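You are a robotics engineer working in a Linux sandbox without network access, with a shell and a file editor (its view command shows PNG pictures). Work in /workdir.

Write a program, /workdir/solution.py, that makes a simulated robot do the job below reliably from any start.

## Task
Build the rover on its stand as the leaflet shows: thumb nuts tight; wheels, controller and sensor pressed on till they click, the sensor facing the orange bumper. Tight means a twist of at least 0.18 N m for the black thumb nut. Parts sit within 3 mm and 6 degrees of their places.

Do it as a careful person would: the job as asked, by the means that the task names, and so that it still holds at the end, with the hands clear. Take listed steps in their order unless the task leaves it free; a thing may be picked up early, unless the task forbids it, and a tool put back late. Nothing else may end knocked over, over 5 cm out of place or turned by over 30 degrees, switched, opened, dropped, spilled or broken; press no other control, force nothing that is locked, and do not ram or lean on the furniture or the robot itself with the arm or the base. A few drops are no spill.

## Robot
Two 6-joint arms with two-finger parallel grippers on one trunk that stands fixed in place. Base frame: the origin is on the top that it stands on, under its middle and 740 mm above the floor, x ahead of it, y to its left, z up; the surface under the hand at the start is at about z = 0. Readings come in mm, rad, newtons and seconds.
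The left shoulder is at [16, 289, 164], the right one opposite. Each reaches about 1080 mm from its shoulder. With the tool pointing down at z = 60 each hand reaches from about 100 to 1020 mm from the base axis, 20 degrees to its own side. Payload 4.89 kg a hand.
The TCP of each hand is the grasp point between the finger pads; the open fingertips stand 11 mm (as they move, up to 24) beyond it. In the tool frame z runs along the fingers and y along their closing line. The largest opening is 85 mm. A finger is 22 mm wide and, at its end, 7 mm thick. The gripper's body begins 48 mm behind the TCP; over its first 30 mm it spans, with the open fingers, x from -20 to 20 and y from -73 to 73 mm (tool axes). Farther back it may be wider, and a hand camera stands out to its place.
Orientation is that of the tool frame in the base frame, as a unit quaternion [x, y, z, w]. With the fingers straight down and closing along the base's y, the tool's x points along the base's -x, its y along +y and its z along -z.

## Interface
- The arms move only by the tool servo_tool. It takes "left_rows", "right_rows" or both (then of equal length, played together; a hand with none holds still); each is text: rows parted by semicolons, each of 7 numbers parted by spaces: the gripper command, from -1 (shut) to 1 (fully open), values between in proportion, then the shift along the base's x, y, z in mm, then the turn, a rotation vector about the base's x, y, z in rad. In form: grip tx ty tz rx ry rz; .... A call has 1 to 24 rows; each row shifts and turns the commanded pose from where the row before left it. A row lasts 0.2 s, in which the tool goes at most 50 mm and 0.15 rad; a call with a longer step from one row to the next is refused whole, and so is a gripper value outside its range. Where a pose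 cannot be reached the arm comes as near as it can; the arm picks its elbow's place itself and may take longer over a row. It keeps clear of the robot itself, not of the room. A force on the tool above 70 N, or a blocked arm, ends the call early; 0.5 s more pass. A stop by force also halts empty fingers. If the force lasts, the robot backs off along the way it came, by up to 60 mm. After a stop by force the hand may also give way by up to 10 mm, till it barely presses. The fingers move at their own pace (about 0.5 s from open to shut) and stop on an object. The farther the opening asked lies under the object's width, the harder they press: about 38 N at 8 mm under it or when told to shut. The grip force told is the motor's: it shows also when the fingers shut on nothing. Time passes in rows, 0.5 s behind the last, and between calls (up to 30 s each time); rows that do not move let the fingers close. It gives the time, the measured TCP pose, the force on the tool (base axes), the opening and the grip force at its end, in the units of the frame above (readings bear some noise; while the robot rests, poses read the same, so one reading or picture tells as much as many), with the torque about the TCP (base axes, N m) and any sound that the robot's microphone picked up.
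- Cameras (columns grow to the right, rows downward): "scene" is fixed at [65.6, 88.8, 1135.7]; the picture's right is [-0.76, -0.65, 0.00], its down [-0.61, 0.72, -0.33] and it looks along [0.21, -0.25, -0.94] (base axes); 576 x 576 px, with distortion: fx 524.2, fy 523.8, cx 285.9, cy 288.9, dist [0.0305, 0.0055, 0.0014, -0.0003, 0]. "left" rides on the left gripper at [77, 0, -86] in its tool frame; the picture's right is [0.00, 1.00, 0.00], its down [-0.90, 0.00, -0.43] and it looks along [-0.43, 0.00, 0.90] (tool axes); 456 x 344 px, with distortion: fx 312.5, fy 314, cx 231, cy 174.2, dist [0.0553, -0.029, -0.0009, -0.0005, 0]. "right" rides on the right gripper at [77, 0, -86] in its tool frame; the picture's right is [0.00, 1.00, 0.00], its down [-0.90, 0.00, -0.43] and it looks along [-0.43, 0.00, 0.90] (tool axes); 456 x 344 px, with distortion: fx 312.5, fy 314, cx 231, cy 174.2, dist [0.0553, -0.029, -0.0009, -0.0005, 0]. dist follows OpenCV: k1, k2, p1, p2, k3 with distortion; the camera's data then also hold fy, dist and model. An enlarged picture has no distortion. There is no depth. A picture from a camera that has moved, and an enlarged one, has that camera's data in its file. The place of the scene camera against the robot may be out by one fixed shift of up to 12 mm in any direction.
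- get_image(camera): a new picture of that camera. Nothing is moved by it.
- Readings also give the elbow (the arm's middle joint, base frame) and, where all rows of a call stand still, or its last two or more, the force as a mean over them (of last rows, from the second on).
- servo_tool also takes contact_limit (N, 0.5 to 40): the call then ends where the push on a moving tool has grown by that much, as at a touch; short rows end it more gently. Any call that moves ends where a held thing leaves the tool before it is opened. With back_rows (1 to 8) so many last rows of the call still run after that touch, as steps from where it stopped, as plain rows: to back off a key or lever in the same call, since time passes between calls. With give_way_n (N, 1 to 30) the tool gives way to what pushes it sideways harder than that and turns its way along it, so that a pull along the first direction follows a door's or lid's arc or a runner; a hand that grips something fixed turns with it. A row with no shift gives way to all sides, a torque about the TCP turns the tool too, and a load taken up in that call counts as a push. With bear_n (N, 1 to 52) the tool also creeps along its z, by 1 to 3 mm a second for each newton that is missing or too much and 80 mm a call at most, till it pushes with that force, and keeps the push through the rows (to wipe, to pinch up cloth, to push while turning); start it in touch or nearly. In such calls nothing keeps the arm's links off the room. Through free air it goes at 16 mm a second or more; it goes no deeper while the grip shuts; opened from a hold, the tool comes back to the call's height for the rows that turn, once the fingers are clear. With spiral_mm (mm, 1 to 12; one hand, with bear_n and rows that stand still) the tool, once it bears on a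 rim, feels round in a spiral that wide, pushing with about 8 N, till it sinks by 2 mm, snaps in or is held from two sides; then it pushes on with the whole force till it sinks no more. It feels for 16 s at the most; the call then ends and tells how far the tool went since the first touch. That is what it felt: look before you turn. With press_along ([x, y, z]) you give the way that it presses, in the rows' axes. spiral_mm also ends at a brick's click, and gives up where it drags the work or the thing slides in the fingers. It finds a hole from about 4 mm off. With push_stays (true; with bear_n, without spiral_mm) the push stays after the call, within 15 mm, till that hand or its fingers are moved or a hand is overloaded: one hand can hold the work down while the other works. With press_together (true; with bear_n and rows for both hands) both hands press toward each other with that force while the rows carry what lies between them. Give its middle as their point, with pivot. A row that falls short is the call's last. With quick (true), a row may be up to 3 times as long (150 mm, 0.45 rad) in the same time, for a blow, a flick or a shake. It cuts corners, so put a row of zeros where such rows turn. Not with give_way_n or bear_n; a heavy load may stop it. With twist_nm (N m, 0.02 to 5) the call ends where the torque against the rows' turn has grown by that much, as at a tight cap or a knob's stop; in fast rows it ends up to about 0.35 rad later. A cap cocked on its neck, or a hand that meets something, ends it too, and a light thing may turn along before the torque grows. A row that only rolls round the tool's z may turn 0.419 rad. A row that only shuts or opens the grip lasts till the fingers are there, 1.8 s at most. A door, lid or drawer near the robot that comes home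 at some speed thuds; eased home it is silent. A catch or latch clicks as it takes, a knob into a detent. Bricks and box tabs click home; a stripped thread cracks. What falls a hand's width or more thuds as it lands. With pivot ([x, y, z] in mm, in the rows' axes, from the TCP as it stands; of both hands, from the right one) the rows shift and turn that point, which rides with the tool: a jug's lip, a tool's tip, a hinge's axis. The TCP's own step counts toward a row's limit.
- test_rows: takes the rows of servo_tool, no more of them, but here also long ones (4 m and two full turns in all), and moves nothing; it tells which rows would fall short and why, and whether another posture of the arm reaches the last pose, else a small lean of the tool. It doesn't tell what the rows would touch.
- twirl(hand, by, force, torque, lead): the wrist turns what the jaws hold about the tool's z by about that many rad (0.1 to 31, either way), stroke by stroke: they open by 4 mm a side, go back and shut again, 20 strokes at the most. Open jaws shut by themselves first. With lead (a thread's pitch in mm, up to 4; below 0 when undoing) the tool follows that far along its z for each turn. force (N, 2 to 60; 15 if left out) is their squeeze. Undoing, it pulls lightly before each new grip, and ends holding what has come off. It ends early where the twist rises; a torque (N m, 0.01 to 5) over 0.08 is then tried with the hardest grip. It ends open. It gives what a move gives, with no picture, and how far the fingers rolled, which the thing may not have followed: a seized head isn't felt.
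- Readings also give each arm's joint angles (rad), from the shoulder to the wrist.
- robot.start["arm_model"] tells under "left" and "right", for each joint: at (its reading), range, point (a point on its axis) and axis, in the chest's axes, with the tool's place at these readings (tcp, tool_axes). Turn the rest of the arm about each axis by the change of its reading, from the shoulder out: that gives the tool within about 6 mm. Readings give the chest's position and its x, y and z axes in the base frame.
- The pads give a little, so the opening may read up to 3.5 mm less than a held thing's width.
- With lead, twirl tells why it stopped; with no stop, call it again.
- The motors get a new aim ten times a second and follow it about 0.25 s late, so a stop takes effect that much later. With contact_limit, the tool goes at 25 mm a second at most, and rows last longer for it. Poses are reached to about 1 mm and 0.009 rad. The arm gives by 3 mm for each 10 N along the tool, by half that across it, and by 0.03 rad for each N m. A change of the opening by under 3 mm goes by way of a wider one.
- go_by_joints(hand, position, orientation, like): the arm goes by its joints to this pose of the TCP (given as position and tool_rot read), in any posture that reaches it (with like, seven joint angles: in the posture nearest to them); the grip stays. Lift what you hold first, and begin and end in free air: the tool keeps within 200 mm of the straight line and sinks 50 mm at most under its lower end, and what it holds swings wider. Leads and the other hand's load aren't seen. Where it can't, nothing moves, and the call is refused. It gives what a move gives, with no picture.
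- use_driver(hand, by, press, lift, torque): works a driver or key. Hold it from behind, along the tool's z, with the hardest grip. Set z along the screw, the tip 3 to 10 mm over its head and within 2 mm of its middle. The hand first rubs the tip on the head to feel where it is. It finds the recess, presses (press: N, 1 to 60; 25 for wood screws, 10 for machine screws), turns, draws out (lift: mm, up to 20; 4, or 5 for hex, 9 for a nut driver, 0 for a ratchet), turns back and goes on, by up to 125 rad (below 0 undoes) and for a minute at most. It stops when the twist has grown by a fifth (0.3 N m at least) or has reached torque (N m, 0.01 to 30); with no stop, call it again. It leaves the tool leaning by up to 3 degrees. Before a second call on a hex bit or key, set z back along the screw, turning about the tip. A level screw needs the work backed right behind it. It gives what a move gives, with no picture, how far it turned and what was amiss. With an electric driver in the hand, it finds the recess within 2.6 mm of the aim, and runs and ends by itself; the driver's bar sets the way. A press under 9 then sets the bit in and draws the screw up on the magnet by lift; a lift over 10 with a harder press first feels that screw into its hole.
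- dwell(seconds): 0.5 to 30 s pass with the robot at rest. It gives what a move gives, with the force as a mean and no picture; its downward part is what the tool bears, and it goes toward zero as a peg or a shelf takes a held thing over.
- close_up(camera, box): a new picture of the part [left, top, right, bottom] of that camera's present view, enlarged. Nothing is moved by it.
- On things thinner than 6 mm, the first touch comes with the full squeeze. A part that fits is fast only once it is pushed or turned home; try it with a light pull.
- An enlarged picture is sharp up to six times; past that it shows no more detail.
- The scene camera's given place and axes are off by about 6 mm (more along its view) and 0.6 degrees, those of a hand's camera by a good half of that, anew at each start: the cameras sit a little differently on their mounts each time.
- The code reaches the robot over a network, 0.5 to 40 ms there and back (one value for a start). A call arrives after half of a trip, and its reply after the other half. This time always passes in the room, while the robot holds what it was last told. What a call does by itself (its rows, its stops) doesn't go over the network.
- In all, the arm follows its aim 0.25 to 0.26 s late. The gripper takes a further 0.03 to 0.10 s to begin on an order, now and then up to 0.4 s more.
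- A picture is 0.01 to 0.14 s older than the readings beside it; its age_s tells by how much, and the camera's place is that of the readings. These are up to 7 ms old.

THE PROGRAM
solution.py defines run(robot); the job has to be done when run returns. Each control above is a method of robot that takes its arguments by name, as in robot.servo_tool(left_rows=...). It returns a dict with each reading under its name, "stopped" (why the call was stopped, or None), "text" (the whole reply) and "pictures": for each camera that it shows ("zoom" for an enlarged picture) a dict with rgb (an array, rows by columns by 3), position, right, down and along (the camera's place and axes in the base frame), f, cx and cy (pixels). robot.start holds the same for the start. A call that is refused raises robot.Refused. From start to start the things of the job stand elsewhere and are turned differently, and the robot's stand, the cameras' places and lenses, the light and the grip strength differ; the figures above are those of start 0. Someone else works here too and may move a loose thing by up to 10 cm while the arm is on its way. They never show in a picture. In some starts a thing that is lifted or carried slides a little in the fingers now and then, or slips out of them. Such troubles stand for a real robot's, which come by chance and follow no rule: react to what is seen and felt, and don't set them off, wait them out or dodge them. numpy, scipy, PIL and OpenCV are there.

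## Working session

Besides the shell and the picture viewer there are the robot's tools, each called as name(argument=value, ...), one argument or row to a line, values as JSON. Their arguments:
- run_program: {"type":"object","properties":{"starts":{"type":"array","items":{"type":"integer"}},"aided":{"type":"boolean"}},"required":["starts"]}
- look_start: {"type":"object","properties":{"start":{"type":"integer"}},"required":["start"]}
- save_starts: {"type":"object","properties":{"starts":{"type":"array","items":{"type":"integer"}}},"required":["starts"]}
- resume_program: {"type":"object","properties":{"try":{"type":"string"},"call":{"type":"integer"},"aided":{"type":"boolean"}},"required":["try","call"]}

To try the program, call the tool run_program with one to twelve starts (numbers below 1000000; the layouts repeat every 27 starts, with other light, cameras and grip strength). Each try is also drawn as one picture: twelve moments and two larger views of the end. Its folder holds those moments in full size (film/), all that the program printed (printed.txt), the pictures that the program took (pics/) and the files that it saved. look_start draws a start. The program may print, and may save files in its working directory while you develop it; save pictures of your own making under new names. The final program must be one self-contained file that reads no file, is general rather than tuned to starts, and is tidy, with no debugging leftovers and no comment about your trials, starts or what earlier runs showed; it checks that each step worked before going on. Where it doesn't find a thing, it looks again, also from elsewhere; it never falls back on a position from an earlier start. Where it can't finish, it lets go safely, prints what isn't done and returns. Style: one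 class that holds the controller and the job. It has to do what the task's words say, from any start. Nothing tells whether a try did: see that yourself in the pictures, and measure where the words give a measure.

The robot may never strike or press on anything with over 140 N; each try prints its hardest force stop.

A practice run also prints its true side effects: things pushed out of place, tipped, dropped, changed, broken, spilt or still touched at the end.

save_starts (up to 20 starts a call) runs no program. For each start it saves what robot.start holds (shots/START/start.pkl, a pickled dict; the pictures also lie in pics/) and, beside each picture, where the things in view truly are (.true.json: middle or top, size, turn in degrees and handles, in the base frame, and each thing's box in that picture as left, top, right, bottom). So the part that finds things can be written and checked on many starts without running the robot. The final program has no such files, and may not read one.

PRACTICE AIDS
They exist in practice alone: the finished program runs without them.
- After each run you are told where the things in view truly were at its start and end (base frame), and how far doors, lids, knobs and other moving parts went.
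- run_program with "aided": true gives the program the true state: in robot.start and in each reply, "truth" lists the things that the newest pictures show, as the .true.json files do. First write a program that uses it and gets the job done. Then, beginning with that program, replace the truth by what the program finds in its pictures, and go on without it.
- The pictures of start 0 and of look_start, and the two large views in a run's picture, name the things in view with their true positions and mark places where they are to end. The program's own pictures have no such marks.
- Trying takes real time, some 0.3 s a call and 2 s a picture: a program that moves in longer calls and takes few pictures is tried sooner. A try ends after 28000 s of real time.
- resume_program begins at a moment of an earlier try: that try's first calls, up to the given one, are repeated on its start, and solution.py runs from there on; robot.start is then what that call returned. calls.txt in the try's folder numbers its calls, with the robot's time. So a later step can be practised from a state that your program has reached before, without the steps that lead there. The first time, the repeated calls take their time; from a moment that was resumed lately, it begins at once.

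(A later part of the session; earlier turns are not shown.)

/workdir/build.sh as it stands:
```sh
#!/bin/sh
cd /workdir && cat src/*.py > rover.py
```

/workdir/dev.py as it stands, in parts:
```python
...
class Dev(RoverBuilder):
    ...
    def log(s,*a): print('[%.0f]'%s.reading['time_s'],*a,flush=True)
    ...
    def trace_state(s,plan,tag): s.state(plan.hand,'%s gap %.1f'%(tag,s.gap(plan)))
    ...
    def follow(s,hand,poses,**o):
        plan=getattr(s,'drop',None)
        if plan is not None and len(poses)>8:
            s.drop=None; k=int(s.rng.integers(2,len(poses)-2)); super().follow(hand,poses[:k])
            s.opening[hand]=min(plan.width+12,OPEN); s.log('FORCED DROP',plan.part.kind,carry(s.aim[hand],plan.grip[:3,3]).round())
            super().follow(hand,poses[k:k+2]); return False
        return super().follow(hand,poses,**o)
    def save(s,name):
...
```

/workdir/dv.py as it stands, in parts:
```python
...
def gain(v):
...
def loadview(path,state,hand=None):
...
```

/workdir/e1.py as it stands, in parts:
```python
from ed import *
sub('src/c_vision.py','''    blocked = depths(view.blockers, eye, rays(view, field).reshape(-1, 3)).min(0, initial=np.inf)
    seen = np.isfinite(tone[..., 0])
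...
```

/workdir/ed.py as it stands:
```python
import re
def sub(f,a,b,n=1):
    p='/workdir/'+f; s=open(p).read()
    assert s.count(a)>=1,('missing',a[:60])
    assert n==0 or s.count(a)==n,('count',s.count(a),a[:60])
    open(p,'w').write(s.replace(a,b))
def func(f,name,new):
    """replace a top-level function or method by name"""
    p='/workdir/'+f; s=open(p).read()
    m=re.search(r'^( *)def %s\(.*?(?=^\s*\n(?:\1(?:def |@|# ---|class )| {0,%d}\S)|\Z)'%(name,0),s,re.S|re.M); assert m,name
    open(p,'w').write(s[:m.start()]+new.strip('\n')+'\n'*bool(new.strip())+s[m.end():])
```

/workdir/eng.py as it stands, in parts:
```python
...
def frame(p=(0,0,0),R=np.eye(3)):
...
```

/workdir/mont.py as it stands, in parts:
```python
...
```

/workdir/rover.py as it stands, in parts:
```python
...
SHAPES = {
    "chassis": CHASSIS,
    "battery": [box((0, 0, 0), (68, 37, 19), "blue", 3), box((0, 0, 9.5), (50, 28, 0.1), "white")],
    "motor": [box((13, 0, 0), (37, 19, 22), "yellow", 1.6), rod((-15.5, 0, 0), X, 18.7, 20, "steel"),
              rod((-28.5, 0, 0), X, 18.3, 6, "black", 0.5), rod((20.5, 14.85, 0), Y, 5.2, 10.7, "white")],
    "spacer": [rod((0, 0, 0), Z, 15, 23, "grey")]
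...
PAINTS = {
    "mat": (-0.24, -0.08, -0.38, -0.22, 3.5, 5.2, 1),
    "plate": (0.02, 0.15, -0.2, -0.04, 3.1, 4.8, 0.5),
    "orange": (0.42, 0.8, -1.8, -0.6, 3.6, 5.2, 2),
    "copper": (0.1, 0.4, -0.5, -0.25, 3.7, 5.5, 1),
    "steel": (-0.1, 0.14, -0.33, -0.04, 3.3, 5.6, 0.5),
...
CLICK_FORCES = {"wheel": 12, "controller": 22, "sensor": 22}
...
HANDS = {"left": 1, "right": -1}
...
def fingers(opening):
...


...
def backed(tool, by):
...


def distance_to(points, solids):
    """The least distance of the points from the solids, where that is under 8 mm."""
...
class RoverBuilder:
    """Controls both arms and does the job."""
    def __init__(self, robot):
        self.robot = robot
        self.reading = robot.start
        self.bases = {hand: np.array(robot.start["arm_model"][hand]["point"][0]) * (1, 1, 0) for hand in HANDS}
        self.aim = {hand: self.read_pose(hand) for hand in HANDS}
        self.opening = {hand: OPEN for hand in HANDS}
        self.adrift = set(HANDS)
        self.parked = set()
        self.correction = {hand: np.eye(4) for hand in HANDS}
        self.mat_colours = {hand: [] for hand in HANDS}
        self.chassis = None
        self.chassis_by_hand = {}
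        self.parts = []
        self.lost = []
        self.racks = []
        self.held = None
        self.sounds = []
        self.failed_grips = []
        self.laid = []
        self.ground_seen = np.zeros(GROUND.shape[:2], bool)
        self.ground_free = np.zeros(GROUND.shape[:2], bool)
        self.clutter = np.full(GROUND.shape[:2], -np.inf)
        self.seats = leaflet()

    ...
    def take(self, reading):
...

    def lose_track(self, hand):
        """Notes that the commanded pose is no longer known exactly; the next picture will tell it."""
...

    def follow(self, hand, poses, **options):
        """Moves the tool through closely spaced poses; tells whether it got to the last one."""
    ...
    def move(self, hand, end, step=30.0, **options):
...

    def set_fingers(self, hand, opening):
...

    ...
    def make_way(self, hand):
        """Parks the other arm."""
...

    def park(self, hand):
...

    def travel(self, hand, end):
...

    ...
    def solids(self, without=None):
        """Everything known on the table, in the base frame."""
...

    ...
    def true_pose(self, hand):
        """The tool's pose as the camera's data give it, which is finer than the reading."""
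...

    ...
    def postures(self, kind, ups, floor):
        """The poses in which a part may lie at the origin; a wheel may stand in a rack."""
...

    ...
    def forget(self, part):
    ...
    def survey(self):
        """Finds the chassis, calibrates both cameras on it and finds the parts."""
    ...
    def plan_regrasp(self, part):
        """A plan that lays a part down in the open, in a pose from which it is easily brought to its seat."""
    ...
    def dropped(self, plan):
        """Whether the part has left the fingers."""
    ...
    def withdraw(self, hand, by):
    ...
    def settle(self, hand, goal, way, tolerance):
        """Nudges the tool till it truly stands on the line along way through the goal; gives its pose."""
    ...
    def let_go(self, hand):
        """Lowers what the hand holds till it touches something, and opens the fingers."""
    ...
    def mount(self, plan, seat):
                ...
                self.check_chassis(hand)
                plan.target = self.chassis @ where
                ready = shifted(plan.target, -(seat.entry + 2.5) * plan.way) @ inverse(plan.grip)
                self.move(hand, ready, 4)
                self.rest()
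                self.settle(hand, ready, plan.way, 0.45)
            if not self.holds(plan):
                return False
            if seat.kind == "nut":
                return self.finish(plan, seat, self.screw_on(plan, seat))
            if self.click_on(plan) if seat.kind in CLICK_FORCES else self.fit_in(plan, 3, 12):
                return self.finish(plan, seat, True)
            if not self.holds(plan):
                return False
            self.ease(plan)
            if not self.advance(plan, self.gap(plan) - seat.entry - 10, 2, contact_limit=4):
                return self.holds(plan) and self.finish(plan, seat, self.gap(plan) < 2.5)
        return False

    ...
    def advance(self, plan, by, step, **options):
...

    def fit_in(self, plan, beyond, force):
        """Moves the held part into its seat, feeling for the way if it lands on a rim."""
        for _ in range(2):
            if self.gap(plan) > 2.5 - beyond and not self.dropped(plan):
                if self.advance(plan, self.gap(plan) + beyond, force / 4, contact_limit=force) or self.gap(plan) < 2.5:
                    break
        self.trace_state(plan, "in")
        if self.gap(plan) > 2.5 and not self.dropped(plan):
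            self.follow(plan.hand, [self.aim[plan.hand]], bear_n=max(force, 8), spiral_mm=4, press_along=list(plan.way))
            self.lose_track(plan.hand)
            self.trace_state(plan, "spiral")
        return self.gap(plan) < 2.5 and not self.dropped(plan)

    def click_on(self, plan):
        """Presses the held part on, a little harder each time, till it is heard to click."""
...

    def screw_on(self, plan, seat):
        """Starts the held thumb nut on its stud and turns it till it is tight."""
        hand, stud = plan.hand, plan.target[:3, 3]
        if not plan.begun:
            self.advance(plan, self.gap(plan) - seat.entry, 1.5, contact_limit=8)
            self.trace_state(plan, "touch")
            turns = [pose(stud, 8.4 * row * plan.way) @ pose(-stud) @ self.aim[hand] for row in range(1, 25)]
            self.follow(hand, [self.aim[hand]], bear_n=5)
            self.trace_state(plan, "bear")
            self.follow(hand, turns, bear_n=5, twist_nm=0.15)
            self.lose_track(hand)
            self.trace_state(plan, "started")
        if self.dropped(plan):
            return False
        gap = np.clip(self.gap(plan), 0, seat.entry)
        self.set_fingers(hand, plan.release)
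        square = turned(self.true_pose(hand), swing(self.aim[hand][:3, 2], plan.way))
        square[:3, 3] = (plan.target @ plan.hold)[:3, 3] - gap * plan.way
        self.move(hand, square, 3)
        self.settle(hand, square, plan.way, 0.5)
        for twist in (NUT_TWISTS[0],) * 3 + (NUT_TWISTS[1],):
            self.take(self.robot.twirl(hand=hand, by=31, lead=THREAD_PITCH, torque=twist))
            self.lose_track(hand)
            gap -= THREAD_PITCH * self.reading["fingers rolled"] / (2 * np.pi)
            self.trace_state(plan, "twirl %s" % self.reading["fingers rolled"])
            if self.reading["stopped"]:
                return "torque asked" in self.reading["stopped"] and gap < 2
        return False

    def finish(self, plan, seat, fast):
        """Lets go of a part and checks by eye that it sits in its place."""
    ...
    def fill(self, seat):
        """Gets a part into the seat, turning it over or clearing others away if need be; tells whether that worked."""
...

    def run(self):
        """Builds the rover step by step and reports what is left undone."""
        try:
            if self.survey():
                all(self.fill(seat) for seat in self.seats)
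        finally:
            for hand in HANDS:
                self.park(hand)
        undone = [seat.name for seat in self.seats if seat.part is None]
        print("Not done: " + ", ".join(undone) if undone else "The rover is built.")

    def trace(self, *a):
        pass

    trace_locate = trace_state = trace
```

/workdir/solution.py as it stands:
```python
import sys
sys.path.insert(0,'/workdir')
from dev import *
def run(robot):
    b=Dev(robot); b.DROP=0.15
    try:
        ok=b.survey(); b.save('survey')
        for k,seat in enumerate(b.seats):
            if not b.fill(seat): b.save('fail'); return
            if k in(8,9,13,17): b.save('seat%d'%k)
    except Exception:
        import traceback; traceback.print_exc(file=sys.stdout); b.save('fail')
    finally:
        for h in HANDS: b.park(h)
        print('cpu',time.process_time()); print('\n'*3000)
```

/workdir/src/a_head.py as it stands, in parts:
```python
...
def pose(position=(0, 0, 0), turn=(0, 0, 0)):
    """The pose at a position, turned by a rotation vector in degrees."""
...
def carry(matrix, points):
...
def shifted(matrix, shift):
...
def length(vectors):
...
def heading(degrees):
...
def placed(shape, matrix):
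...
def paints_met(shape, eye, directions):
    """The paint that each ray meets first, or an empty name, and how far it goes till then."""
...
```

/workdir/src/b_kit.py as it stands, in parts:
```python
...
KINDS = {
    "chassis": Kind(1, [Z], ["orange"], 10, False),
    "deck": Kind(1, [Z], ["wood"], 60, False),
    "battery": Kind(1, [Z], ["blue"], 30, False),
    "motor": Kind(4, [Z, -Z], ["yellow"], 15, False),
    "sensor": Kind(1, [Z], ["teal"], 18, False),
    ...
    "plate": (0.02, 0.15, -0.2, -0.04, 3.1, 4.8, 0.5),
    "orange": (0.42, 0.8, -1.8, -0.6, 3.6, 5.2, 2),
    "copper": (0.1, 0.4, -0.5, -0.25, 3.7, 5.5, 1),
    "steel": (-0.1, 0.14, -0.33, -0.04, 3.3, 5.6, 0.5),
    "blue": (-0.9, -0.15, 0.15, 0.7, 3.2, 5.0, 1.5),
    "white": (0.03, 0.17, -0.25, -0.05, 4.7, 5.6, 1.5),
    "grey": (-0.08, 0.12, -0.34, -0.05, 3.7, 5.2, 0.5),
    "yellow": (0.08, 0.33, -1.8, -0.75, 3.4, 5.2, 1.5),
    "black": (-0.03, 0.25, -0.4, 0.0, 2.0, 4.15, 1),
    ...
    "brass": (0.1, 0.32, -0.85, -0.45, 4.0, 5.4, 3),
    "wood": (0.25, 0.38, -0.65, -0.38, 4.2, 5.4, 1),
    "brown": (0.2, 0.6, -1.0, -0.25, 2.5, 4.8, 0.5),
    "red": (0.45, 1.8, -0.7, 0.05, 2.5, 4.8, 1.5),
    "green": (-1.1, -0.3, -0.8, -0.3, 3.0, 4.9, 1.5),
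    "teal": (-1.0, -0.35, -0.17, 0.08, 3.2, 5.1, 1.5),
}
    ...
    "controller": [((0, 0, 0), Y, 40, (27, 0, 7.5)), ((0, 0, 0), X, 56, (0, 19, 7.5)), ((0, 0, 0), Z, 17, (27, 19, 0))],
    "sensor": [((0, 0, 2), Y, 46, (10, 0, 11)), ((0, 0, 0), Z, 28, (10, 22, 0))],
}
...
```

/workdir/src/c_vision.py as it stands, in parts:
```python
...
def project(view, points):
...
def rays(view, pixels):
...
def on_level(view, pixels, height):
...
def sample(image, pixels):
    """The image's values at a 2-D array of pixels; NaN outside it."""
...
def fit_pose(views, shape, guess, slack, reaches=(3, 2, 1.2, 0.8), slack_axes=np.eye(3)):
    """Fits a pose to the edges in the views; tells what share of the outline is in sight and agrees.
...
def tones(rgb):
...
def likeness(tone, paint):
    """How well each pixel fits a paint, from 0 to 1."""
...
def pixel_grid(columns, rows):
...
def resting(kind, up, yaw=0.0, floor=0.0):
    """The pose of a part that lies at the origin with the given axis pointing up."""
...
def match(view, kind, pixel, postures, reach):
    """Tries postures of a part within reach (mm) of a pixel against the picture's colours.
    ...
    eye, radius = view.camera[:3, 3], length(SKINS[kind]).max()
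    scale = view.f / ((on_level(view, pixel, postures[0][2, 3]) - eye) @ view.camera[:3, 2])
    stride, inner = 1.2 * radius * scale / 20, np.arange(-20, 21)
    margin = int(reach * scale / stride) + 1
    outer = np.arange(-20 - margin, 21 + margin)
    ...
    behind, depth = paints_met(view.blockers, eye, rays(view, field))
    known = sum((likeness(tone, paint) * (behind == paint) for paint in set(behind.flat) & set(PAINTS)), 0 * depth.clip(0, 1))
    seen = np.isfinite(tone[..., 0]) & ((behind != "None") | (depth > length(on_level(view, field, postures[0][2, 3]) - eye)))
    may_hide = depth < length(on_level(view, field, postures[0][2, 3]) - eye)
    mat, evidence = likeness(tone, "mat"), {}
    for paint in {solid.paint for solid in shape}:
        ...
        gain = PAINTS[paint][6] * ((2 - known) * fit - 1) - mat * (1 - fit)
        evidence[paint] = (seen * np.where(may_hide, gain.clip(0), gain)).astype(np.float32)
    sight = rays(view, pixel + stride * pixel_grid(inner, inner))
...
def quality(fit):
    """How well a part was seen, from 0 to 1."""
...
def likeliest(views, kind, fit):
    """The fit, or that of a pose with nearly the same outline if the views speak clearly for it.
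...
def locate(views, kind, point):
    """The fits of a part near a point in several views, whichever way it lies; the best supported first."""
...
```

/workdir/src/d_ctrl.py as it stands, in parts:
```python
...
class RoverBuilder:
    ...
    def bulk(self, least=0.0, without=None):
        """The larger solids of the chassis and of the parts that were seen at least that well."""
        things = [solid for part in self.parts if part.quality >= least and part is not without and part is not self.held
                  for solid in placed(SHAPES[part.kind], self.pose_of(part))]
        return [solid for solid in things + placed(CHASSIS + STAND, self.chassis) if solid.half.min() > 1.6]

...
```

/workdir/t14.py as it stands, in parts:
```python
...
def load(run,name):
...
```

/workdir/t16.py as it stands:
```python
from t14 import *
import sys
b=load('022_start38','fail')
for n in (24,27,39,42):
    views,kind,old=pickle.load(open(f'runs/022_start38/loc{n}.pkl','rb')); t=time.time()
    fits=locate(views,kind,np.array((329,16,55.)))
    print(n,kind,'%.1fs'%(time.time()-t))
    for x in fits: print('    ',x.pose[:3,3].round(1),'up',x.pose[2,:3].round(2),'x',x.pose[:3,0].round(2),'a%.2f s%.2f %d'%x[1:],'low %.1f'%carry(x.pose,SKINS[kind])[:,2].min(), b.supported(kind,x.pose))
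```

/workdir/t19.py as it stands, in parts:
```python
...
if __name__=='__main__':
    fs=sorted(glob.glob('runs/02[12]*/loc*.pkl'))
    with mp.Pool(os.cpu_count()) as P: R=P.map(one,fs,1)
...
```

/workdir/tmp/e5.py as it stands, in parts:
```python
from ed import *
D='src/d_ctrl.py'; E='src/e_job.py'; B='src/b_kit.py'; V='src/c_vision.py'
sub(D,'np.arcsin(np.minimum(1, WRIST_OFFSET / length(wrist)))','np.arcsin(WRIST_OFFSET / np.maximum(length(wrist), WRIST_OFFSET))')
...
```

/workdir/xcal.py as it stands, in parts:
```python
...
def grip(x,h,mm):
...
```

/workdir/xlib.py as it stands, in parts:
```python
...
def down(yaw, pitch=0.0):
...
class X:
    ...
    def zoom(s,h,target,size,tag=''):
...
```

```bash
cd /workdir && cat > t20.py <<'EOF'
from t14 import *
views,kind,old=pickle.load(open(f'runs/022_start38/loc42.pkl','rb'))
T=locate(views,kind,np.array((329,16,55.)))[0].pose
for n in (24,27,39):
    views,kind,old=pickle.load(open(f'runs/022_start38/loc{n}.pkl','rb'))
    print(n,fit_pose(views,SHAPES[kind],T,(2,2,2,2,2,2))[1:])
    for v in views:
        pix=project(v,np.array((329,16,55.)))
        post=[shifted(T,-T[:3,3]*(1,1,0)+(55-T[2,3])*Z)]+[pose(55*Z,yaw*Z) for yaw in range(0,360,20)]
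        m=match(v,kind,pix,post,30); k=np.argmax([x.evidence for x in m])
        tone=tones(sample(v.rgb,project(v,carry(T,[[(13,0,11)]]))))
        print('   true',round(m[0].evidence),m[0].pose[:3,3].round(),'best',k,round(m[k].evidence),m[k].pose[:3,3].round(),'tone',tone.round(2),likeness(tone,'yellow').round(2))
EOF
python3 t20.py
```

```text
24 (np.float64(0.9150743099787686), 0.9957716701902748, np.int64(391))
   true 29 [323.   1.  55.] best 9 32 [313.  48.  55.] tone [[[ 0.32 -2.04  4.2 ]]] [[0.]]
   true 23 [304.  39.  55.] best 16 38 [323.  38.  55.] tone [[[ 0.32 -1.87  4.17]]] [[0.3]]
   true -21 [343.  -2.  55.] best 9 19 [312.  50.  55.] tone [[[ 0.31 -2.16  4.13]]] [[0.]]
27 (np.float64(0.8949880668257757), 0.9632183908045977, np.int64(331))
   true 40 [299.  51.  55.] best 1 46 [299.  46.  55.] tone [[[ 0.33 -2.14  4.04]]] [[0.]]
   true 56 [304.  40.  55.] best 0 56 [304.  40.  55.] tone [[[ 0.33 -2.22  3.94]]] [[0.]]
   true 52 [330.   7.  55.] best 8 58 [347.  -3.  55.] tone [[[ 0.32 -1.96  4.07]]] [[0.]]
39 (np.float64(0.9024390243902439), 0.9890350877192983, np.int64(363))
   true 3 [342.  -3.  55.] best 7 28 [302.  38.  55.] tone [[[ 0.33 -2.54  3.9 ]]] [[0.]]
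   true -21 [356.   0.  55.] best 5 32 [317.  36.  55.] tone [[[ 0.32 -2.39  3.87]]] [[0.]]
   true -23 [359.  -3.  55.] best 17 19 [323.  10.  55.] tone [[[ 0.33 -2.56  3.93]]] [[0.]]
```

```bash
cd /workdir && cat > t21.py <<'EOF'
from t14 import *
import glob,collections,multiprocessing as mp
def one(sp):
    run=sp.split('/')[1]; b=load(run,'survey'); st={'correction':b.correction,'mat_colours':b.mat_colours}
    calls=open(f'runs/{run}/calls.txt').read().split('\n')
    n_end=int([l for l in open(f'runs/{run}/printed.txt') if 'SAVED survey' in l][0].split()[-1])
    D=collections.defaultdict(list)
    shape=[s for s in b.solids()]
    for f in sorted(glob.glob(f'runs/{run}/pics/*zoom.json')):
        k=int(f.split('/')[-1].split('_')[0])
        if k>n_end or k<3: continue
        line=[l for l in calls if l.split()[:1]==[str(k)] or l.startswith(f'{k}:') or l.startswith(f'{k} ')]
        hand='left' if 'left' in line[0] else 'right'
        v=loadview(f[:-5],st,hand); px=pixel_grid(np.arange(4,v.rgb.shape[1]-4,3),np.arange(4,v.rgb.shape[0]-4,3))
        near=[s for s in shape if s.frame is not None and (abs(project(v,s.frame[:3,3])-(228,172))<(500,450)).all()]+placed(fingers(85),v.tool)
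        P,_=paints_met(near,v.camera[:3,3],rays(v,px)); tone=tones(sample(cv2.blur(v.rgb,(2,2)),px))
        for p in set(P.flat)&set(PAINTS):
            m=ndimage.binary_erosion(P==p)
            if m.sum()>3: D[p,hand].append(tone[m])
    return run,{k:np.concatenate(v) for k,v in D.items()}
if __name__=='__main__':
    fs=sorted(glob.glob('runs/02[012]*/survey.pkl'))
    with mp.Pool(2) as P: R=P.map(one,fs,1)
    pickle.dump(R,open('/tmp/tones.pkl','wb'))
EOF
head -8 runs/022_start38/calls.txt | cut -c1-150; time OMP_NUM_THREADS=1 python3 t21.py; cat > t22.py <<'EOF'
from dv import *
R=pickle.load(open('/tmp/tones.pkl','rb'))
for p in PAINTS:
    sets=[(run,h,T) for run,D in R for (q,h),T in D.items() if q==p and len(T)>60]
    if not sets: continue
    lo=np.array([np.percentile(T,15,axis=0) for *_,T in sets]); hi=np.array([np.percentile(T,85,axis=0) for *_,T in sets])
    L=np.array([likeness(T,p).mean() for *_,T in sets])
    print('%-7s n%d'%(p,len(sets)),'lo',lo.min(0).round(2),'hi',hi.max(0).round(2),'now',PAINTS[p][:6],'like min %.2f %.2f med %.2f'%(*np.sort(L)[:2],np.median(L)),sets[L.argmin()][0][4:])
EOF
python3 t22.py
```

```text
1 0.9 s servo_tool
2 1.6 s servo_tool
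3 5.7 s servo_tool
4 5.8 s test_rows
5 8.8 s servo_tool
6 8.8 s close_up
7 9.1 s test_rows
8 11.8 s servo_tool
plate   n18 lo [ 0.03 -0.21  3.45] hi [ 0.16 -0.05  4.57] now (0.02, 0.15, -0.2, -0.04, 3.1, 4.8) like min 0.92 0.92 med 0.94 start6
orange  n18 lo [-0.18 -1.51  3.4 ] hi [ 0.62 -0.11  4.95] now (0.42, 0.8, -1.8, -0.6, 3.6, 5.2) like min 0.41 0.42 med 0.69 start11
copper  n2 lo [ 0.05 -0.69  3.62] hi [ 0.44 -0.07  4.25] now (0.1, 0.4, -0.5, -0.25, 3.7, 5.5) like min 0.03 0.11 med 0.07 start40
steel   n18 lo [-0.2  -0.73  3.72] hi [ 0.22 -0.06  5.3 ] now (-0.1, 0.14, -0.33, -0.04, 3.3, 5.6) like min 0.60 0.65 med 0.79 start3
blue    n18 lo [-0.62 -0.34  3.65] hi [0.15 0.53 5.33] now (-0.9, -0.15, 0.15, 0.7, 3.2, 5.0) like min 0.32 0.36 med 0.52 start28
white   n18 lo [-0.22 -0.32  4.2 ] hi [0.16 0.11 5.37] now (0.03, 0.17, -0.25, -0.05, 4.7, 5.6) like min 0.54 0.55 med 0.66 start35
grey    n18 lo [-0.22 -0.39  3.44] hi [ 0.15 -0.11  5.16] now (-0.08, 0.12, -0.34, -0.05, 3.7, 5.2) like min 0.41 0.62 med 0.85 start3
yellow  n18 lo [-0.03 -1.64  3.76] hi [ 0.33 -0.28  5.1 ] now (0.08, 0.33, -1.8, -0.75, 3.4, 5.2) like min 0.71 0.76 med 0.81 start0
black   n18 lo [-0.12 -0.47  3.1 ] hi [ 0.33 -0.06  4.35] now (-0.03, 0.25, -0.4, 0.0, 2.0, 4.15) like min 0.60 0.67 med 0.81 start11
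hole    n18 lo [-0.17 -0.97  2.59] hi [ 0.43 -0.07  5.4 ] now (-0.2, 0.9, -1.5, 0.0, 2.0, 4.4) like min 0.30 0.38 med 0.51 start29
wood    n18 lo [ 0.2  -0.58  3.87] hi [ 0.33 -0.43  5.06] now (0.25, 0.38, -0.65, -0.38, 4.2, 5.4) like min 0.68 0.71 med 0.93 start38
real	1m3.765s
user	1m56.320s
sys	0m3.095s
Traceback (most recent call last):
  File "/workdir/t22.py", line 8, in <module>
    print('%-7s n%d'%(p,len(sets)),'lo',lo.min(0).round(2),'hi',hi.max(0).round(2),'now',PAINTS[p][:6],'like min %.2f %.2f med %.2f'%(*np.sort(L)[:2],np.median(L)),sets[L.argmin()][0][4:])
                                                                                                       ~~~~~~~~~~~~~~~~~~~~~~~~~~~~~^~~~~~~~~~~~~~~~~~~~~~~~~~~~~~~
TypeError: not enough arguments for format string
```

```bash
cd /workdir && cat runs/022_start38/pics/006_zoom.json | tr -d ' \n' | cut -c1-600; echo; grep -v '^$' runs/022_start38/printed.txt | grep 'cal \|SAVED surv' | cut -c1-80; tail -2 runs/022_start38/calls.txt
```

```text
[31] cal left True [-3.99  2.01 -2.5  -0.11  0.28 -0.2 ] [299.    49.6   44.06  
[81] cal right True [ 0.89  0.25  3.27  0.29 -0.36 -0.14] [300.14  50.86  43.61 
[96] SAVED survey call 107
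556 574.6 s servo_tool
557 575.3 s servo_toolcat: runs/022_start38/pics/006_zoom.json: No such file or directory
```

```bash
cd /workdir && cat runs/022_start38/pics/007_zoom.json | tr -d ' \n' | cut -c1-600; echo; sed -i "s|        line=\[l for l in calls.*|        hand=json.load(open(f)).get('of') or json.load(open(f)).get('camera')|; /hand='left' if 'left' in line/d" t21.py; grep -n 'hand=' t21.py
```

```text
{"position":[237.3,87.1,437.9],"right":[-0.0029,1.0,0.0012],"down":[0.9991,0.0029,-0.0412],"along":[-0.0411,0.001,-0.9992],"f":319.0,"cx":230.6,"cy":175.2,"age_s":0.024}

12:        hand=json.load(open(f)).get('of') or json.load(open(f)).get('camera')
```

```bash
cd /workdir && python3 - <<'EOF'
s=open('t21.py').read()
s=s.replace("        hand=json.load(open(f)).get('of') or json.load(open(f)).get('camera')\n","""        z=json.load(open(f))['position'][2]; t=float(calls[k-1].split()[1])
        if hand=='left' and t>tl+1 and z<425: hand='right'
        if t>tr+1 and z<425: break
""").replace("    D=collections","    hand='left'; tl,tr=[float([l for l in open(f'runs/{run}/printed.txt') if 'cal '+h in l][-1].split(']')[0][1:]) for h in HANDS]\n    D=collections")
open('t21.py','w').write(s)
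s=open('t22.py').read().replace("len(T)>60]\n    if not sets","len(T)>60]\n    if len(sets)<2"); s=s.replace('15,axis','25,axis').replace('85,axis','75,axis')
open('t22.py','w').write(s)
EOF
OMP_NUM_THREADS=1 python3 t21.py; python3 t22.py
```

```text
plate   n36 lo [ 0.04 -0.2   3.56] hi [ 0.15 -0.06  4.57] now (0.02, 0.15, -0.2, -0.04, 3.1, 4.8) like min 0.90 0.90 med 0.97 start29
orange  n36 lo [-0.17 -1.31  3.58] hi [ 0.62 -0.11  4.91] now (0.42, 0.8, -1.8, -0.6, 3.6, 5.2) like min 0.29 0.38 med 0.81 start11
copper  n2 lo [ 0.05 -0.13  3.66] hi [ 0.11 -0.07  4.3 ] now (0.1, 0.4, -0.5, -0.25, 3.7, 5.5) like min 0.02 0.03 med 0.02 start6
steel   n36 lo [-0.18 -0.36  3.9 ] hi [ 0.15 -0.07  5.06] now (-0.1, 0.14, -0.33, -0.04, 3.3, 5.6) like min 0.55 0.59 med 0.93 start3
blue    n25 lo [-0.61 -0.33  3.42] hi [0.14 0.49 5.3 ] now (-0.9, -0.15, 0.15, 0.7, 3.2, 5.0) like min 0.31 0.32 med 0.53 start11
white   n25 lo [-0.2  -0.28  4.32] hi [ 0.16 -0.08  5.37] now (0.03, 0.17, -0.25, -0.05, 4.7, 5.6) like min 0.44 0.51 med 0.67 start28
grey    n25 lo [-0.21 -0.38  3.98] hi [ 0.15 -0.13  5.13] now (-0.08, 0.12, -0.34, -0.05, 3.7, 5.2) like min 0.38 0.59 med 0.88 start3
yellow  n36 lo [ 0.07 -1.68  3.87] hi [ 0.33 -0.58  5.1 ] now (0.08, 0.33, -1.8, -0.75, 3.4, 5.2) like min 0.68 0.72 med 0.88 start0
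black   n36 lo [-0.07 -0.34  2.95] hi [ 0.17 -0.06  4.12] now (-0.03, 0.25, -0.4, 0.0, 2.0, 4.15) like min 0.60 0.63 med 0.83 start11
hole    n18 lo [-0.15 -0.44  3.31] hi [ 0.17 -0.08  5.39] now (-0.2, 0.9, -1.5, 0.0, 2.0, 4.4) like min 0.20 0.21 med 0.50 start6
wood    n27 lo [ 0.21 -0.52  4.37] hi [ 0.29 -0.46  4.99] now (0.25, 0.38, -0.65, -0.38, 4.2, 5.4) like min 0.71 0.74 med 0.98 start40
red     n31 lo [ 0.09 -0.59  3.  ] hi [ 1.31 -0.15  4.14] now (0.45, 1.8, -0.7, 0.05, 2.5, 4.8) like min 0.55 0.58 med 0.93 start29
green   n36 lo [-0.9  -0.7   3.54] hi [ 0.02 -0.21  4.48] now (-1.1, -0.3, -0.8, -0.3, 3.0, 4.9) like min 0.52 0.61 med 0.87 start0
teal    n30 lo [-0.92 -0.25  3.75] hi [-0.15 -0.04  4.91] now (-1.0, -0.35, -0.17, 0.08, 3.2, 5.1) like min 0.62 0.64 med 0.85 start2
```

```bash
cd /workdir && cat > e2.py <<'EOF'
from ed import *
f='src/b_kit.py'
sub(f,'"orange": (0.42, 0.8, -1.8, -0.6,','"orange": (0.42, 1.0, -3.5, -0.6,')
sub(f,'"blue": (-0.9, -0.15, 0.15, 0.7,','"blue": (-2.0, -0.15, 0.15, 1.2,')
sub(f,'"yellow": (0.08, 0.33, -1.8, -0.75,','"yellow": (0.08, 0.36, -3.5, -0.72,')
sub(f,'"wood": (0.25, 0.38,','"wood": (0.22, 0.38,')
sub(f,'"red": (0.45, 1.8, -0.7,','"red": (0.45, 3.0, -0.8,')
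sub(f,'"green": (-1.1, -0.3, -0.8,','"green": (-2.5, -0.3, -1.0,')
sub(f,'"teal": (-1.0, -0.35,','"teal": (-2.5, -0.33,')
sub(f,'''    "sensor": [((0, 0, 2), Y, 46, (10, 0, 11)), ((0, 0, 0), Z, 28, (10, 22, 0))],''','''    "sensor": [((0, 0, 2), Y, 46, (10, 0, 11)), ((0, 0, 0), Z, 28, (10, 22, 0)), ((4.2, 0, 3), X, 30.4, (0, 12, 5))],''')
sub('src/c_vision.py','''    known = sum((likeness(tone, paint) * (behind == paint) for paint in set(behind.flat) & set(PAINTS)), 0 * depth.clip(0, 1))
    seen = np.isfinite(tone[..., 0]) & ((behind != "None") | (depth > length(on_level(view, field, postures[0][2, 3]) - eye)))
    may_hide = depth < length(on_level(view, field, postures[0][2, 3]) - eye)
''','''    known = sum(likeness(tone, paint) * (behind == paint) for paint in PAINTS if paint in behind)
    may_hide = depth < length(on_level(view, field, postures[0][2, 3]) - eye)
    seen = np.isfinite(tone[..., 0]) & ~(may_hide & (behind == "None"))
''')
s=open('t19.py').read().replace("fs=sorted(glob.glob('runs/02[12]*/loc*.pkl'))","B=pickle.load(open('/tmp/base.pkl','rb')); fs=[r[0] for r in B if max(quality(r[2]),quality(r[3]) if r[3] else 0)>0.6 and '021_start8' not in r[0]]")
s+='''    B={r[0]:r for r in B}
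    for f,kind,old,new in R:
        b=B[f][3]; qb=quality(b) if b else 0; qn=quality(new) if new else 0
        ax=2 if KINDS[kind].round else slice(0,3)
        moved=b is not None and new is not None and (length((b.pose-new.pose)[:3,3])>2 or (kind not in('spacer',) and abs(b.pose[2,ax]-new.pose[2,ax]).max()>.3))
        if (abs(qb-qn)>0.08 or moved) and max(qb,qn)>0.65: print(f[5:],kind,'%.2f -> %.2f'%(qb,qn),b and (b.pose[:3,3].round(),b.pose[2,:3].round(1),b.support),new and (new.pose[:3,3].round(),new.pose[2,:3].round(1),new.support))
'''
open('t19.py','w').write(s)
EOF
PYTHONPATH=. python3 e2.py && ./build.sh && python3 t16.py | grep -A1 motor; time OMP_NUM_THREADS=1 python3 t19.py /tmp/new.pkl 2>&1 | sed 's/array//g; s/np.int64//g; s/  */ /g'
```

```text
24 motor 7.0s
     [326.1  21.3  63.4] up [ 0.12  0.49 -0.86] x [0.99 0.08 0.12] a0.78 s1.00 278 low 48.6 True
--
27 motor 7.1s
     [326.4  21.1  63.3] up [ 0.12 -0.5   0.86] x [0.99 0.08 0.12] a0.89 s0.96 322 low 48.4 True
--
39 motor 7.1s
     [327.5  22.4  63.1] up [ 0.11 -0.48  0.87] x [0.99 0.08 0.11] a0.90 s0.99 358 low 48.3 True
--
42 motor 7.2s
     [327.4  22.6  62.8] up [ 0.11 -0.49  0.86] x [0.99 0.08 0.11] a0.93 s0.99 405 low 48.0 True
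/workdir/rover.py:660: RuntimeWarning: Mean of empty slice
 return abs(np.nan_to_num(shades - np.nanmean(shades)) @ np.exp(6j * np.radians(around))).mean() / len(around)
88 sure 82 old sure 74
022_start31/loc30.pkl spacer 0.97 -> 0.43 (([253., 29., 11.]), ([ 0., -0., 1.]), (371)) (([241., 23., 99.]), ([ 0.9, 0. , -0.5]), (-7))
022_start32/loc32.pkl spacer 0.97 -> 0.15 (([242., -64., 55.]), ([ 0., 0., -1.]), (339)) (([287., -53., 50.]), ([0.2, 0.3, 0.9]), (-14))
022_start38/loc33.pkl motor 0.84 -> 0.83 (([345., -1., 54.]), ([ 0., -0., -1.]), (174)) (([326., 21., 64.]), ([ 0.2, -0.9, -0.3]), (223))
real	4m19.505s
user	8m33.199s
sys	0m0.713s
```

```bash
cd /workdir && cat > e3.py <<'EOF'
from ed import *
sub('src/c_vision.py','''    may_hide = depth < length(on_level(view, field, postures[0][2, 3]) - eye)
    seen = np.isfinite(tone[..., 0]) & ~(may_hide & (behind == "None"))
''','''    in_front = length(on_level(view, field, postures[0][2, 3]) - eye) - depth
    seen = np.isfinite(tone[..., 0]) & (in_front < np.where(behind == "None", 0, 0.5 * radius))
''')
sub('src/c_vision.py','np.where(may_hide, gain.clip(0), gain)','np.where(in_front > 0, gain.clip(0), gain)')
sub('src/d_ctrl.py','''        """The larger solids of the chassis and of the parts that were seen at least that well."""''','''        """The larger solids and labels of the chassis and of the parts that were seen at least that well."""''')
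sub('src/d_ctrl.py','''if solid.half.min() > 1.6]''','''if np.median(solid.half) > 10 or solid.half.min() > 1.6]''')
EOF
PYTHONPATH=. python3 e3.py && ./build.sh && cat > t23.py <<'EOF'
from t14 import *
for f in sys.argv[1:]:
    views,kind,old=pickle.load(open(f'runs/{f}.pkl','rb')); t=time.time()
    views=[v._replace(blockers=v.blockers+[x for s in v.blockers if s.paint=='blue' for x in placed(SHAPES['battery'][1:],s.frame)]) for v in views]
    p=np.array((329,16,55.)) if 'start38' in f else old.pose[:3,3]+(6,-6,0)
    x=likeliest(views,kind,locate(views,kind,p)[0]); print(f,x.pose[:3,3].round(1),'up',x.pose[2,:3].round(2),'a%.2f s%.2f %d'%x[1:],'%.1fs'%(time.time()-t))
EOF
sed -i '1a import sys' t23.py; python3 t23.py 022_start31/loc30 022_start32/loc32 022_start38/loc24 022_start38/loc27 022_start38/loc39 022_start28/loc84 022_start33/loc103
```

```text
022_start31/loc30 [253.3  29.1  11.1] up [ 0.   -0.01  1.  ] a0.97 s1.00 371 3.9s
022_start32/loc32 [242.2 -63.9  54.6] up [ 0.  0. -1.] a0.97 s0.75 339 3.9s
022_start38/loc24 [326.1  21.3  63.4] up [ 0.12 -0.49  0.86] a0.92 s1.00 391 5.2s
022_start38/loc27 [326.4  21.1  63.3] up [ 0.12 -0.5   0.86] a0.89 s0.96 322 5.2s
022_start38/loc39 [327.5  22.4  63.1] up [ 0.11 -0.48  0.87] a0.90 s0.99 358 5.2s
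022_start28/loc84 [229.7 -30.1  82.9] up [ 0.99 -0.11  0.01] a0.87 s1.00 274 3.8s
022_start33/loc103 [185.   27.4  27.4] up [ 0.99 -0.11 -0.07] a0.87 s1.00 465 3.4s
```

```bash
cd /workdir && python3 t17.py 2>&1 | head -12; cat > t24.py <<'EOF'
# random resting places near the chassis: is there a grip?
from t14 import *
import sys
rng=np.random.default_rng(0)
for name,kinds in (('survey',['battery','motor','spacer']),('seat9',['nut']),('seat13',['wheel']),('seat17',['controller','sensor'])):
    b=load('022_start30',name); b.log=lambda *a:None
    loose=[p for p in b.parts if p.seat is None]; fixed=[p for p in b.parts if p.seat is not None]
    for kind in kinds:
        p=[q for q in loose if q.kind==kind][0]; b.parts=fixed+[p]; res=[]; t=time.time()
        seat=next(s for s in b.seats if s.kind==kind and s.part is None)
        while len(res)<int(sys.argv[1]):
            up=STABLE_UPS[kind][rng.integers(len(STABLE_UPS[kind]))]
            xy=rng.uniform(-1,1,3)*(150,125,0); p.pose=shifted(resting(kind,up,rng.uniform(0,360)),carry(b.chassis,xy)*(1,1,0))
            if (abs(xy[:2])<(95,60)).all() or distance_to(carry(p.pose,SKINS[kind]),b.solids(without=p))<0.3: continue
            if b.plan_regrasp(p): res.append('g')
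            elif hasattr(b,'plan_shove') and b.plan_shove(p): res.append('s')
            else: res.append('-'); print('    none',kind,xy.round(),up)
        print(kind,''.join(res),'%.0fs'%(time.time()-t),flush=True)
EOF
python3 t24.py 14
```

```text
022_start31 front right wheel [300.35 -48.99  43.6   -0.     0.     0.01]
[1452] PLAN sensor right cost 13.0 from [215.  57.  15.] lean 30 60 roll -156 -1 tcp [  4.2  -9.5 -13.4] w 30.4 44.4 38.4
 clearing True
  holds 172 strain ok 162 crowd ok 29 both 28 [0.  0.  0.  0.1 0.1]
022_start35 sensor [298.76  49.05  43.92   0.    -0.     0.09]
[1599] PLAN sensor right cost 7.1 from [282. 156.  23.] lean 60 30 roll 52 -53 tcp [ 4.2  7.5 16. ] w 30.4 44.4 38.4
 clearing True
  holds 172 strain ok 172 crowd ok 19 both 19 [2.9 3.2 3.5 3.6 3.6]
<class 'dict'> {'time_s': 0.0, 'things': [{'name': 'yellow gear motor', 'centre': [240.0, 36.0, 11.0], 'size': [63.0, 22.0, 30.0], 'yaw': 24.0, 'tilt': 90, 'foot_top_z': [0.0, 22.0], 'box': [217, 380, 248, 401]}, {'name': 'yellow gear motor', 'centre': [128.0, 111.0, 11.0], 'size': [63.0, 22.0, 30.0], 'yaw': -149.0, 'tilt': 90, 'foot_top_z': [0.0, 22.0], 'box': [232, 445, 264, 461]}, {'name': 'yellow gear motor', 'centre': [218.0, -186.0, 11.0], 'size': [63.0, 22.0, 30.0], 'yaw': -9.0, 'tilt': 90, 'foot_top_z': [0.0, 22.0], 'box': [293, 309, 318, 335]}, {'name': 'yellow gear motor', 'centre': [328.0, -260.0,
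    none battery [-105.  -12.    0.] [-0. -1. -0.]
battery gggggg-ggggggg 21s
motor gggggggggggggg 13s
    none spacer [109.  50.  -0.] [1. 0. 0.]
spacer gggggggggg-ggg 15s
nut gggggggggggggg 18s
wheel gggggggggggggg 37s
    none controller [-115.  -63.    0.] [0. 0. 1.]
controller ggg-gggggggggg 20s
sensor gggggggggggggg 19s
```

```bash
cd /workdir && ls *.png *.jpg /tmp/*leaf* 2>/dev/null | head -40; ls runs | head -30; ls runs/001*/ | head -30
```

```text
002_start1
003_start1
004_start1
005_start1
006_start1
007_start1
008_start1
009_start1
010_start0
010_start10
010_start11
010_start2
010_start3
010_start6
010_start7
010_start8
011_start6
012_start1
012_start11
013_start1
014_start1
015_start1
016_start0
016_start1
016_start3
016_start5
017_start1
018_start1
019_start1
020_start1ls: cannot access 'runs/001*/': No such file or directory
```

```bash
cd /workdir && ls; ls /tmp/*.png /tmp/*.jpg 2>/dev/null | head -30; for r in 002 003; do ls runs/${r}_start1 runs/${r}_start1/pics | tr '\n' ' ' | cut -c1-700; echo; done; sed -n 1,40p runs/002_start1/solution.py
```

```text
__pycache__
ba.py
build.sh
dev.py
dims1.py
dims2.py
dims3.py
dv.py
e1.py
e2.py
e3.py
ed.py
eng.py
geo.py
lg.sh
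mont.py
pics
rover.py
runs
shots
solution.py
src
st.sh
start0
t1.py
t10.py
t11.py
t12.py
t13.py
t14.py
t15.py
t16.py
t17.py
t18.py
t19.py
t2.py
t20.py
t21.py
t22.py
t23.py
t24.py
t3.py
t4.py
t5.py
t6.py
t7.py
t8.py
t9.py
tmp
v1.py
xcal.py
xlib.py
/tmp/m.jpg
/tmp/s0.jpg
/tmp/s1.jpg
/tmp/s2.jpg
runs/002_start1: pics  runs/002_start1/pics: 000_left.json 000_left.png 000_right.json 000_right.png 000_scene.json 000_scene.png 

runs/003_start1: calls.txt film film.png pics printed.txt solution.py  runs/003_start1/pics: 000_left.json 000_left.png 000_right.json 000_right.png 000_scene.json 000_scene.png 001_zoom.json 001_zoom.png 002_zoom.json 002_zoom.png 003_zoom.json 003_zoom.png 004_zoom.json 004_zoom.png 005_zoom.json 005_zoom.png 006_zoom.json 006_zoom.png 007_zoom.json 007_zoom.png 008_zoom.json 008_zoom.png 009_zoom.json 009_zoom.png 010_zoom.json 010_zoom.png 
sed: can't read runs/002_start1/solution.py: No such file or directory
```

```bash
cd /workdir && cat runs/003_start1/solution.py | head -30; ls tmp | head -40; cd runs/003_start1/pics && python3 ../../../mont.py /tmp/m.jpg 4 300 00[1-9]_zoom.png 010_zoom.png
```

```text
def run(robot):
    print(robot.start.keys())
    print(dir(robot))
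    if 'truth' in robot.start:
        print(robot.start['truth'])
    for box in ([60,0,330,170],[70,0,200,90],[190,0,320,90],[70,50,200,170],[190,50,320,170],[200,195,320,340],[330,85,460,215],[130,170,230,290],[35,300,135,380],[130,290,230,390]):
        r=robot.close_up(camera='scene',box=box)
        print(r.keys(), r['text'])
        print({k:(v if k!='rgb' else v.shape) for k,v in r['pictures']['zoom'].items()})
    if 'truth' in r: print(r['truth'])
a.png
b.png
cal1.npy
cals.pkl
col.pkl
deck1.pkl
e1.py
e2.py
e3.py
e4.py
e5.py
m.jpg
m.png
nuts1.pkl
sv0.png
sv3.png
sv6.png
sv8.png
```

View /tmp/m.jpg

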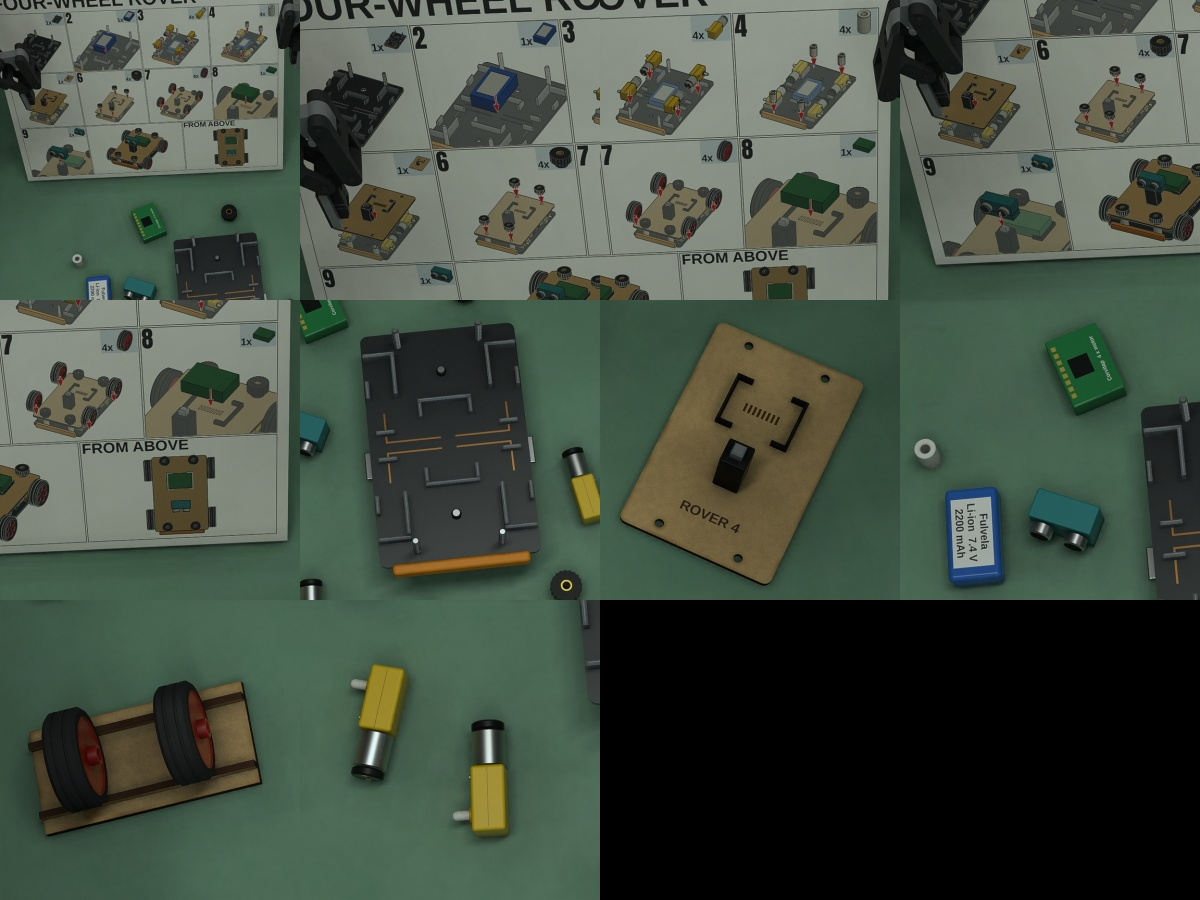

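```bash
cd /workdir && cat > e4.py <<'EOF'
from ed import *
f='src/e_job.py'
sub(f,'''            if seat.kind == "nut":
                return self.finish(plan, seat, self.screw_on(plan, seat))
            if self.click_on(plan) if seat.kind in CLICK_FORCES else self.fit_in(plan, 3, 12):
''','''            if seat.kind == "nut":
                if plan.begun or self.start_nut(plan, seat, attempt > 0):
                    return self.finish(plan, seat, self.screw_on(plan, seat))
            elif self.click_on(plan) if seat.kind in CLICK_FORCES else self.fit_in(plan, 3, 12):
''')
sub(f,'''    def screw_on(self, plan, seat):
        """Starts the held thumb nut on its stud and turns it till it is tight."""
        hand, stud = plan.hand, plan.target[:3, 3]
        if not plan.begun:
            self.advance(plan, self.gap(plan) - seat.entry, 1.5, contact_limit=8)
            self.trace_state(plan, "touch")
            turns = [pose(stud, 8.4 * row * plan.way) @ pose(-stud) @ self.aim[hand] for row in range(1, 25)]
            self.follow(hand, [self.aim[hand]], bear_n=5)
            self.trace_state(plan, "bear")
            self.follow(hand, turns, bear_n=5, twist_nm=0.15)
            self.lose_track(hand)
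            self.trace_state(plan, "started")
        if self.dropped(plan):
            return False
        gap = np.clip(self.gap(plan), 0, seat.entry)
''','''    def start_nut(self, plan, seat, feel):
        """Sets the held thumb nut on its stud and gives it half a turn; tells whether it stays in line."""
        hand, stud = plan.hand, plan.target[:3, 3]
        self.advance(plan, self.gap(plan) - seat.entry, 1.5, contact_limit=8)
        self.trace_state(plan, "touch")
        self.follow(hand, [self.aim[hand]], bear_n=5)
        if feel:
            self.feel_in(plan, 8)
            stud = carry(self.true_pose(hand), plan.grip[:3, 3])
        self.trace_state(plan, "bear")
        turns = [pose(stud, 8.4 * row * plan.way) @ pose(-stud) @ self.aim[hand] for row in range(1, 25)]
        self.follow(hand, turns, bear_n=5, twist_nm=0.15)
        self.lose_track(hand)
        miss = carry(self.true_pose(hand), plan.grip[:3, 3]) - plan.target[:3, 3]
        self.trace_state(plan, "started %s" % miss)
        return length(np.cross(miss, plan.way)) < 2.5 and not self.dropped(plan)

    def screw_on(self, plan, seat):
        """Turns a started thumb nut till it is tight; tells whether it was then far enough down."""
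        hand, gap = plan.hand, np.clip(self.gap(plan), 0, seat.entry)
''')
sub(f,'''            self.follow(plan.hand, [self.aim[plan.hand]], bear_n=max(force, 8), spiral_mm=4, press_along=list(plan.way))
            self.lose_track(plan.hand)
            self.trace_state(plan, "spiral")
''','''            self.feel_in(plan, max(force, 8))
''')
sub(f,'''    def fit_in(self''','''    def feel_in(self, plan, force):
        """Lets the held part feel round for its way in."""
        self.follow(plan.hand, [self.aim[plan.hand]], bear_n=force, spiral_mm=4, press_along=list(plan.way))
        self.lose_track(plan.hand)
        self.trace_state(plan, "spiral")

    def fit_in(self''')
sub(f,'''        self.held = None
        self.forget(part)
        self.lost.append((part.kind, near))
''','''        print(f"A {part.kind} is not where it should be; looking for it.")
        self.held = None
        self.forget(part)
        self.lost.append((part.kind, near))
''')
s=open('/workdir/'+f).read()
s=s[:s.index('    def run(self):')]+'''    def build(self):
        """Does the leaflet's steps in their order, as far as they work."""
        if not self.survey():
            print("The chassis could not be found and measured.")
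            return
        for seat in self.seats:
            if not self.fill(seat):
                return

    def run(self):
        """Builds the rover, takes the hands clear and reports what is left undone."""
        try:
            self.build()
        except Exception as error:
            print(f"The work was stopped by {error!r}.")
        try:
            for hand in sorted(set(HANDS) - self.parked):
                if self.held is not None:
                    self.let_go(hand)
                self.park(hand)
        except self.robot.Refused as refusal:
            print(f"The hands could not be taken clear: {refusal}")
        undone = [seat.name for seat in self.seats if seat.part is None]
        print(f"Not done: {', '.join(undone)}." if undone else "The rover is built.")

    def trace(self, *a):
        pass

    trace_locate = trace_state = trace


def run(robot):
    RoverBuilder(robot).run()
'''
open('/workdir/'+f,'w').write(s)
sub('dev.py','super().follow(hand,poses[:k])\n','ok=super().follow(hand,poses[:k])\n            if not ok: return False\n')
EOF
PYTHONPATH=. python3 e4.py && cat > final.sh <<'EOF'
#!/bin/sh
cd /workdir && ./build.sh && python3 - <<'PY'
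import re
s=open('rover.py').read()
s=s.replace('''
    def trace(self, *a):
        pass

    trace_locate = trace_state = trace
''','')
s=re.sub(r'^ *self\.trace\w*\(.*\n','',s,flags=re.M)
assert 'trace' not in s
open('final.py','w').write(s); compile(s,'final.py','exec'); print(len(s.split('\n')),'lines; longest',max(map(len,s.split('\n'))))
PY
EOF
chmod +x final.sh && ./final.sh && python3 -m pyflakes final.py 2>&1 | head
```

```text
1835 lines; longest 138
python3.13: No module named pyflakes
```

```bash
cd /workdir && cat >> dev.py <<'EOF'
class Dev2(Dev):
    def start_nut(s,plan,seat,feel):
        if not feel and s.rng.random()<0.35:
            off=s.rng.uniform(1.8,3.2)*heading(s.rng.uniform(0,360)); s.log('FORCED OFFSET',off)
            s.move(plan.hand,shifted(s.aim[plan.hand],off))
        return super().start_nut(plan,seat,feel)
    def screw_on(s,plan,seat):
        r=super().screw_on(plan,seat)
        if r: s.__dict__.setdefault('tight',[]).append((plan.hand,plan.target@plan.hold))
        return r
    def retest(s):
        for hand,tool in s.tight[:2]:
            s.make_way(hand); s.travel(hand,backed(tool,70)); s.set_fingers(hand,40); s.move(hand,tool,6,contact_limit=8); s.settle(hand,tool,-Z,.5)
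            s.take(s.robot.twirl(hand=hand,by=3,lead=1.0,torque=0.19)); s.lose_track(hand); s.log('RETEST',s.reading['fingers rolled'],s.reading['stopped'])
            s.withdraw(hand,70); s.true_pose(hand)
EOF
cat > solution.py <<'EOF'
import sys
sys.path.insert(0,'/workdir')
from dev import *
def run(robot):
    b=Dev2(robot); b.DROP=0.12
    try:
        ok=b.survey(); b.save('survey')
        for k,seat in enumerate(b.seats):
            if not b.fill(seat): b.save('fail'); return
            if k in(8,9,13,17): b.save('seat%d'%k)
            if k==13: b.retest()
    except Exception:
        import traceback; traceback.print_exc(file=sys.stdout); b.save('fail')
    finally:
        for h in HANDS: b.park(h)
        print('cpu',time.process_time()); print('\n'*3000)
EOF
sed -i "s/>3200/>3600/" dev.py; ./build.sh; python3 -c "import solution"
```

```text
(no output)
```

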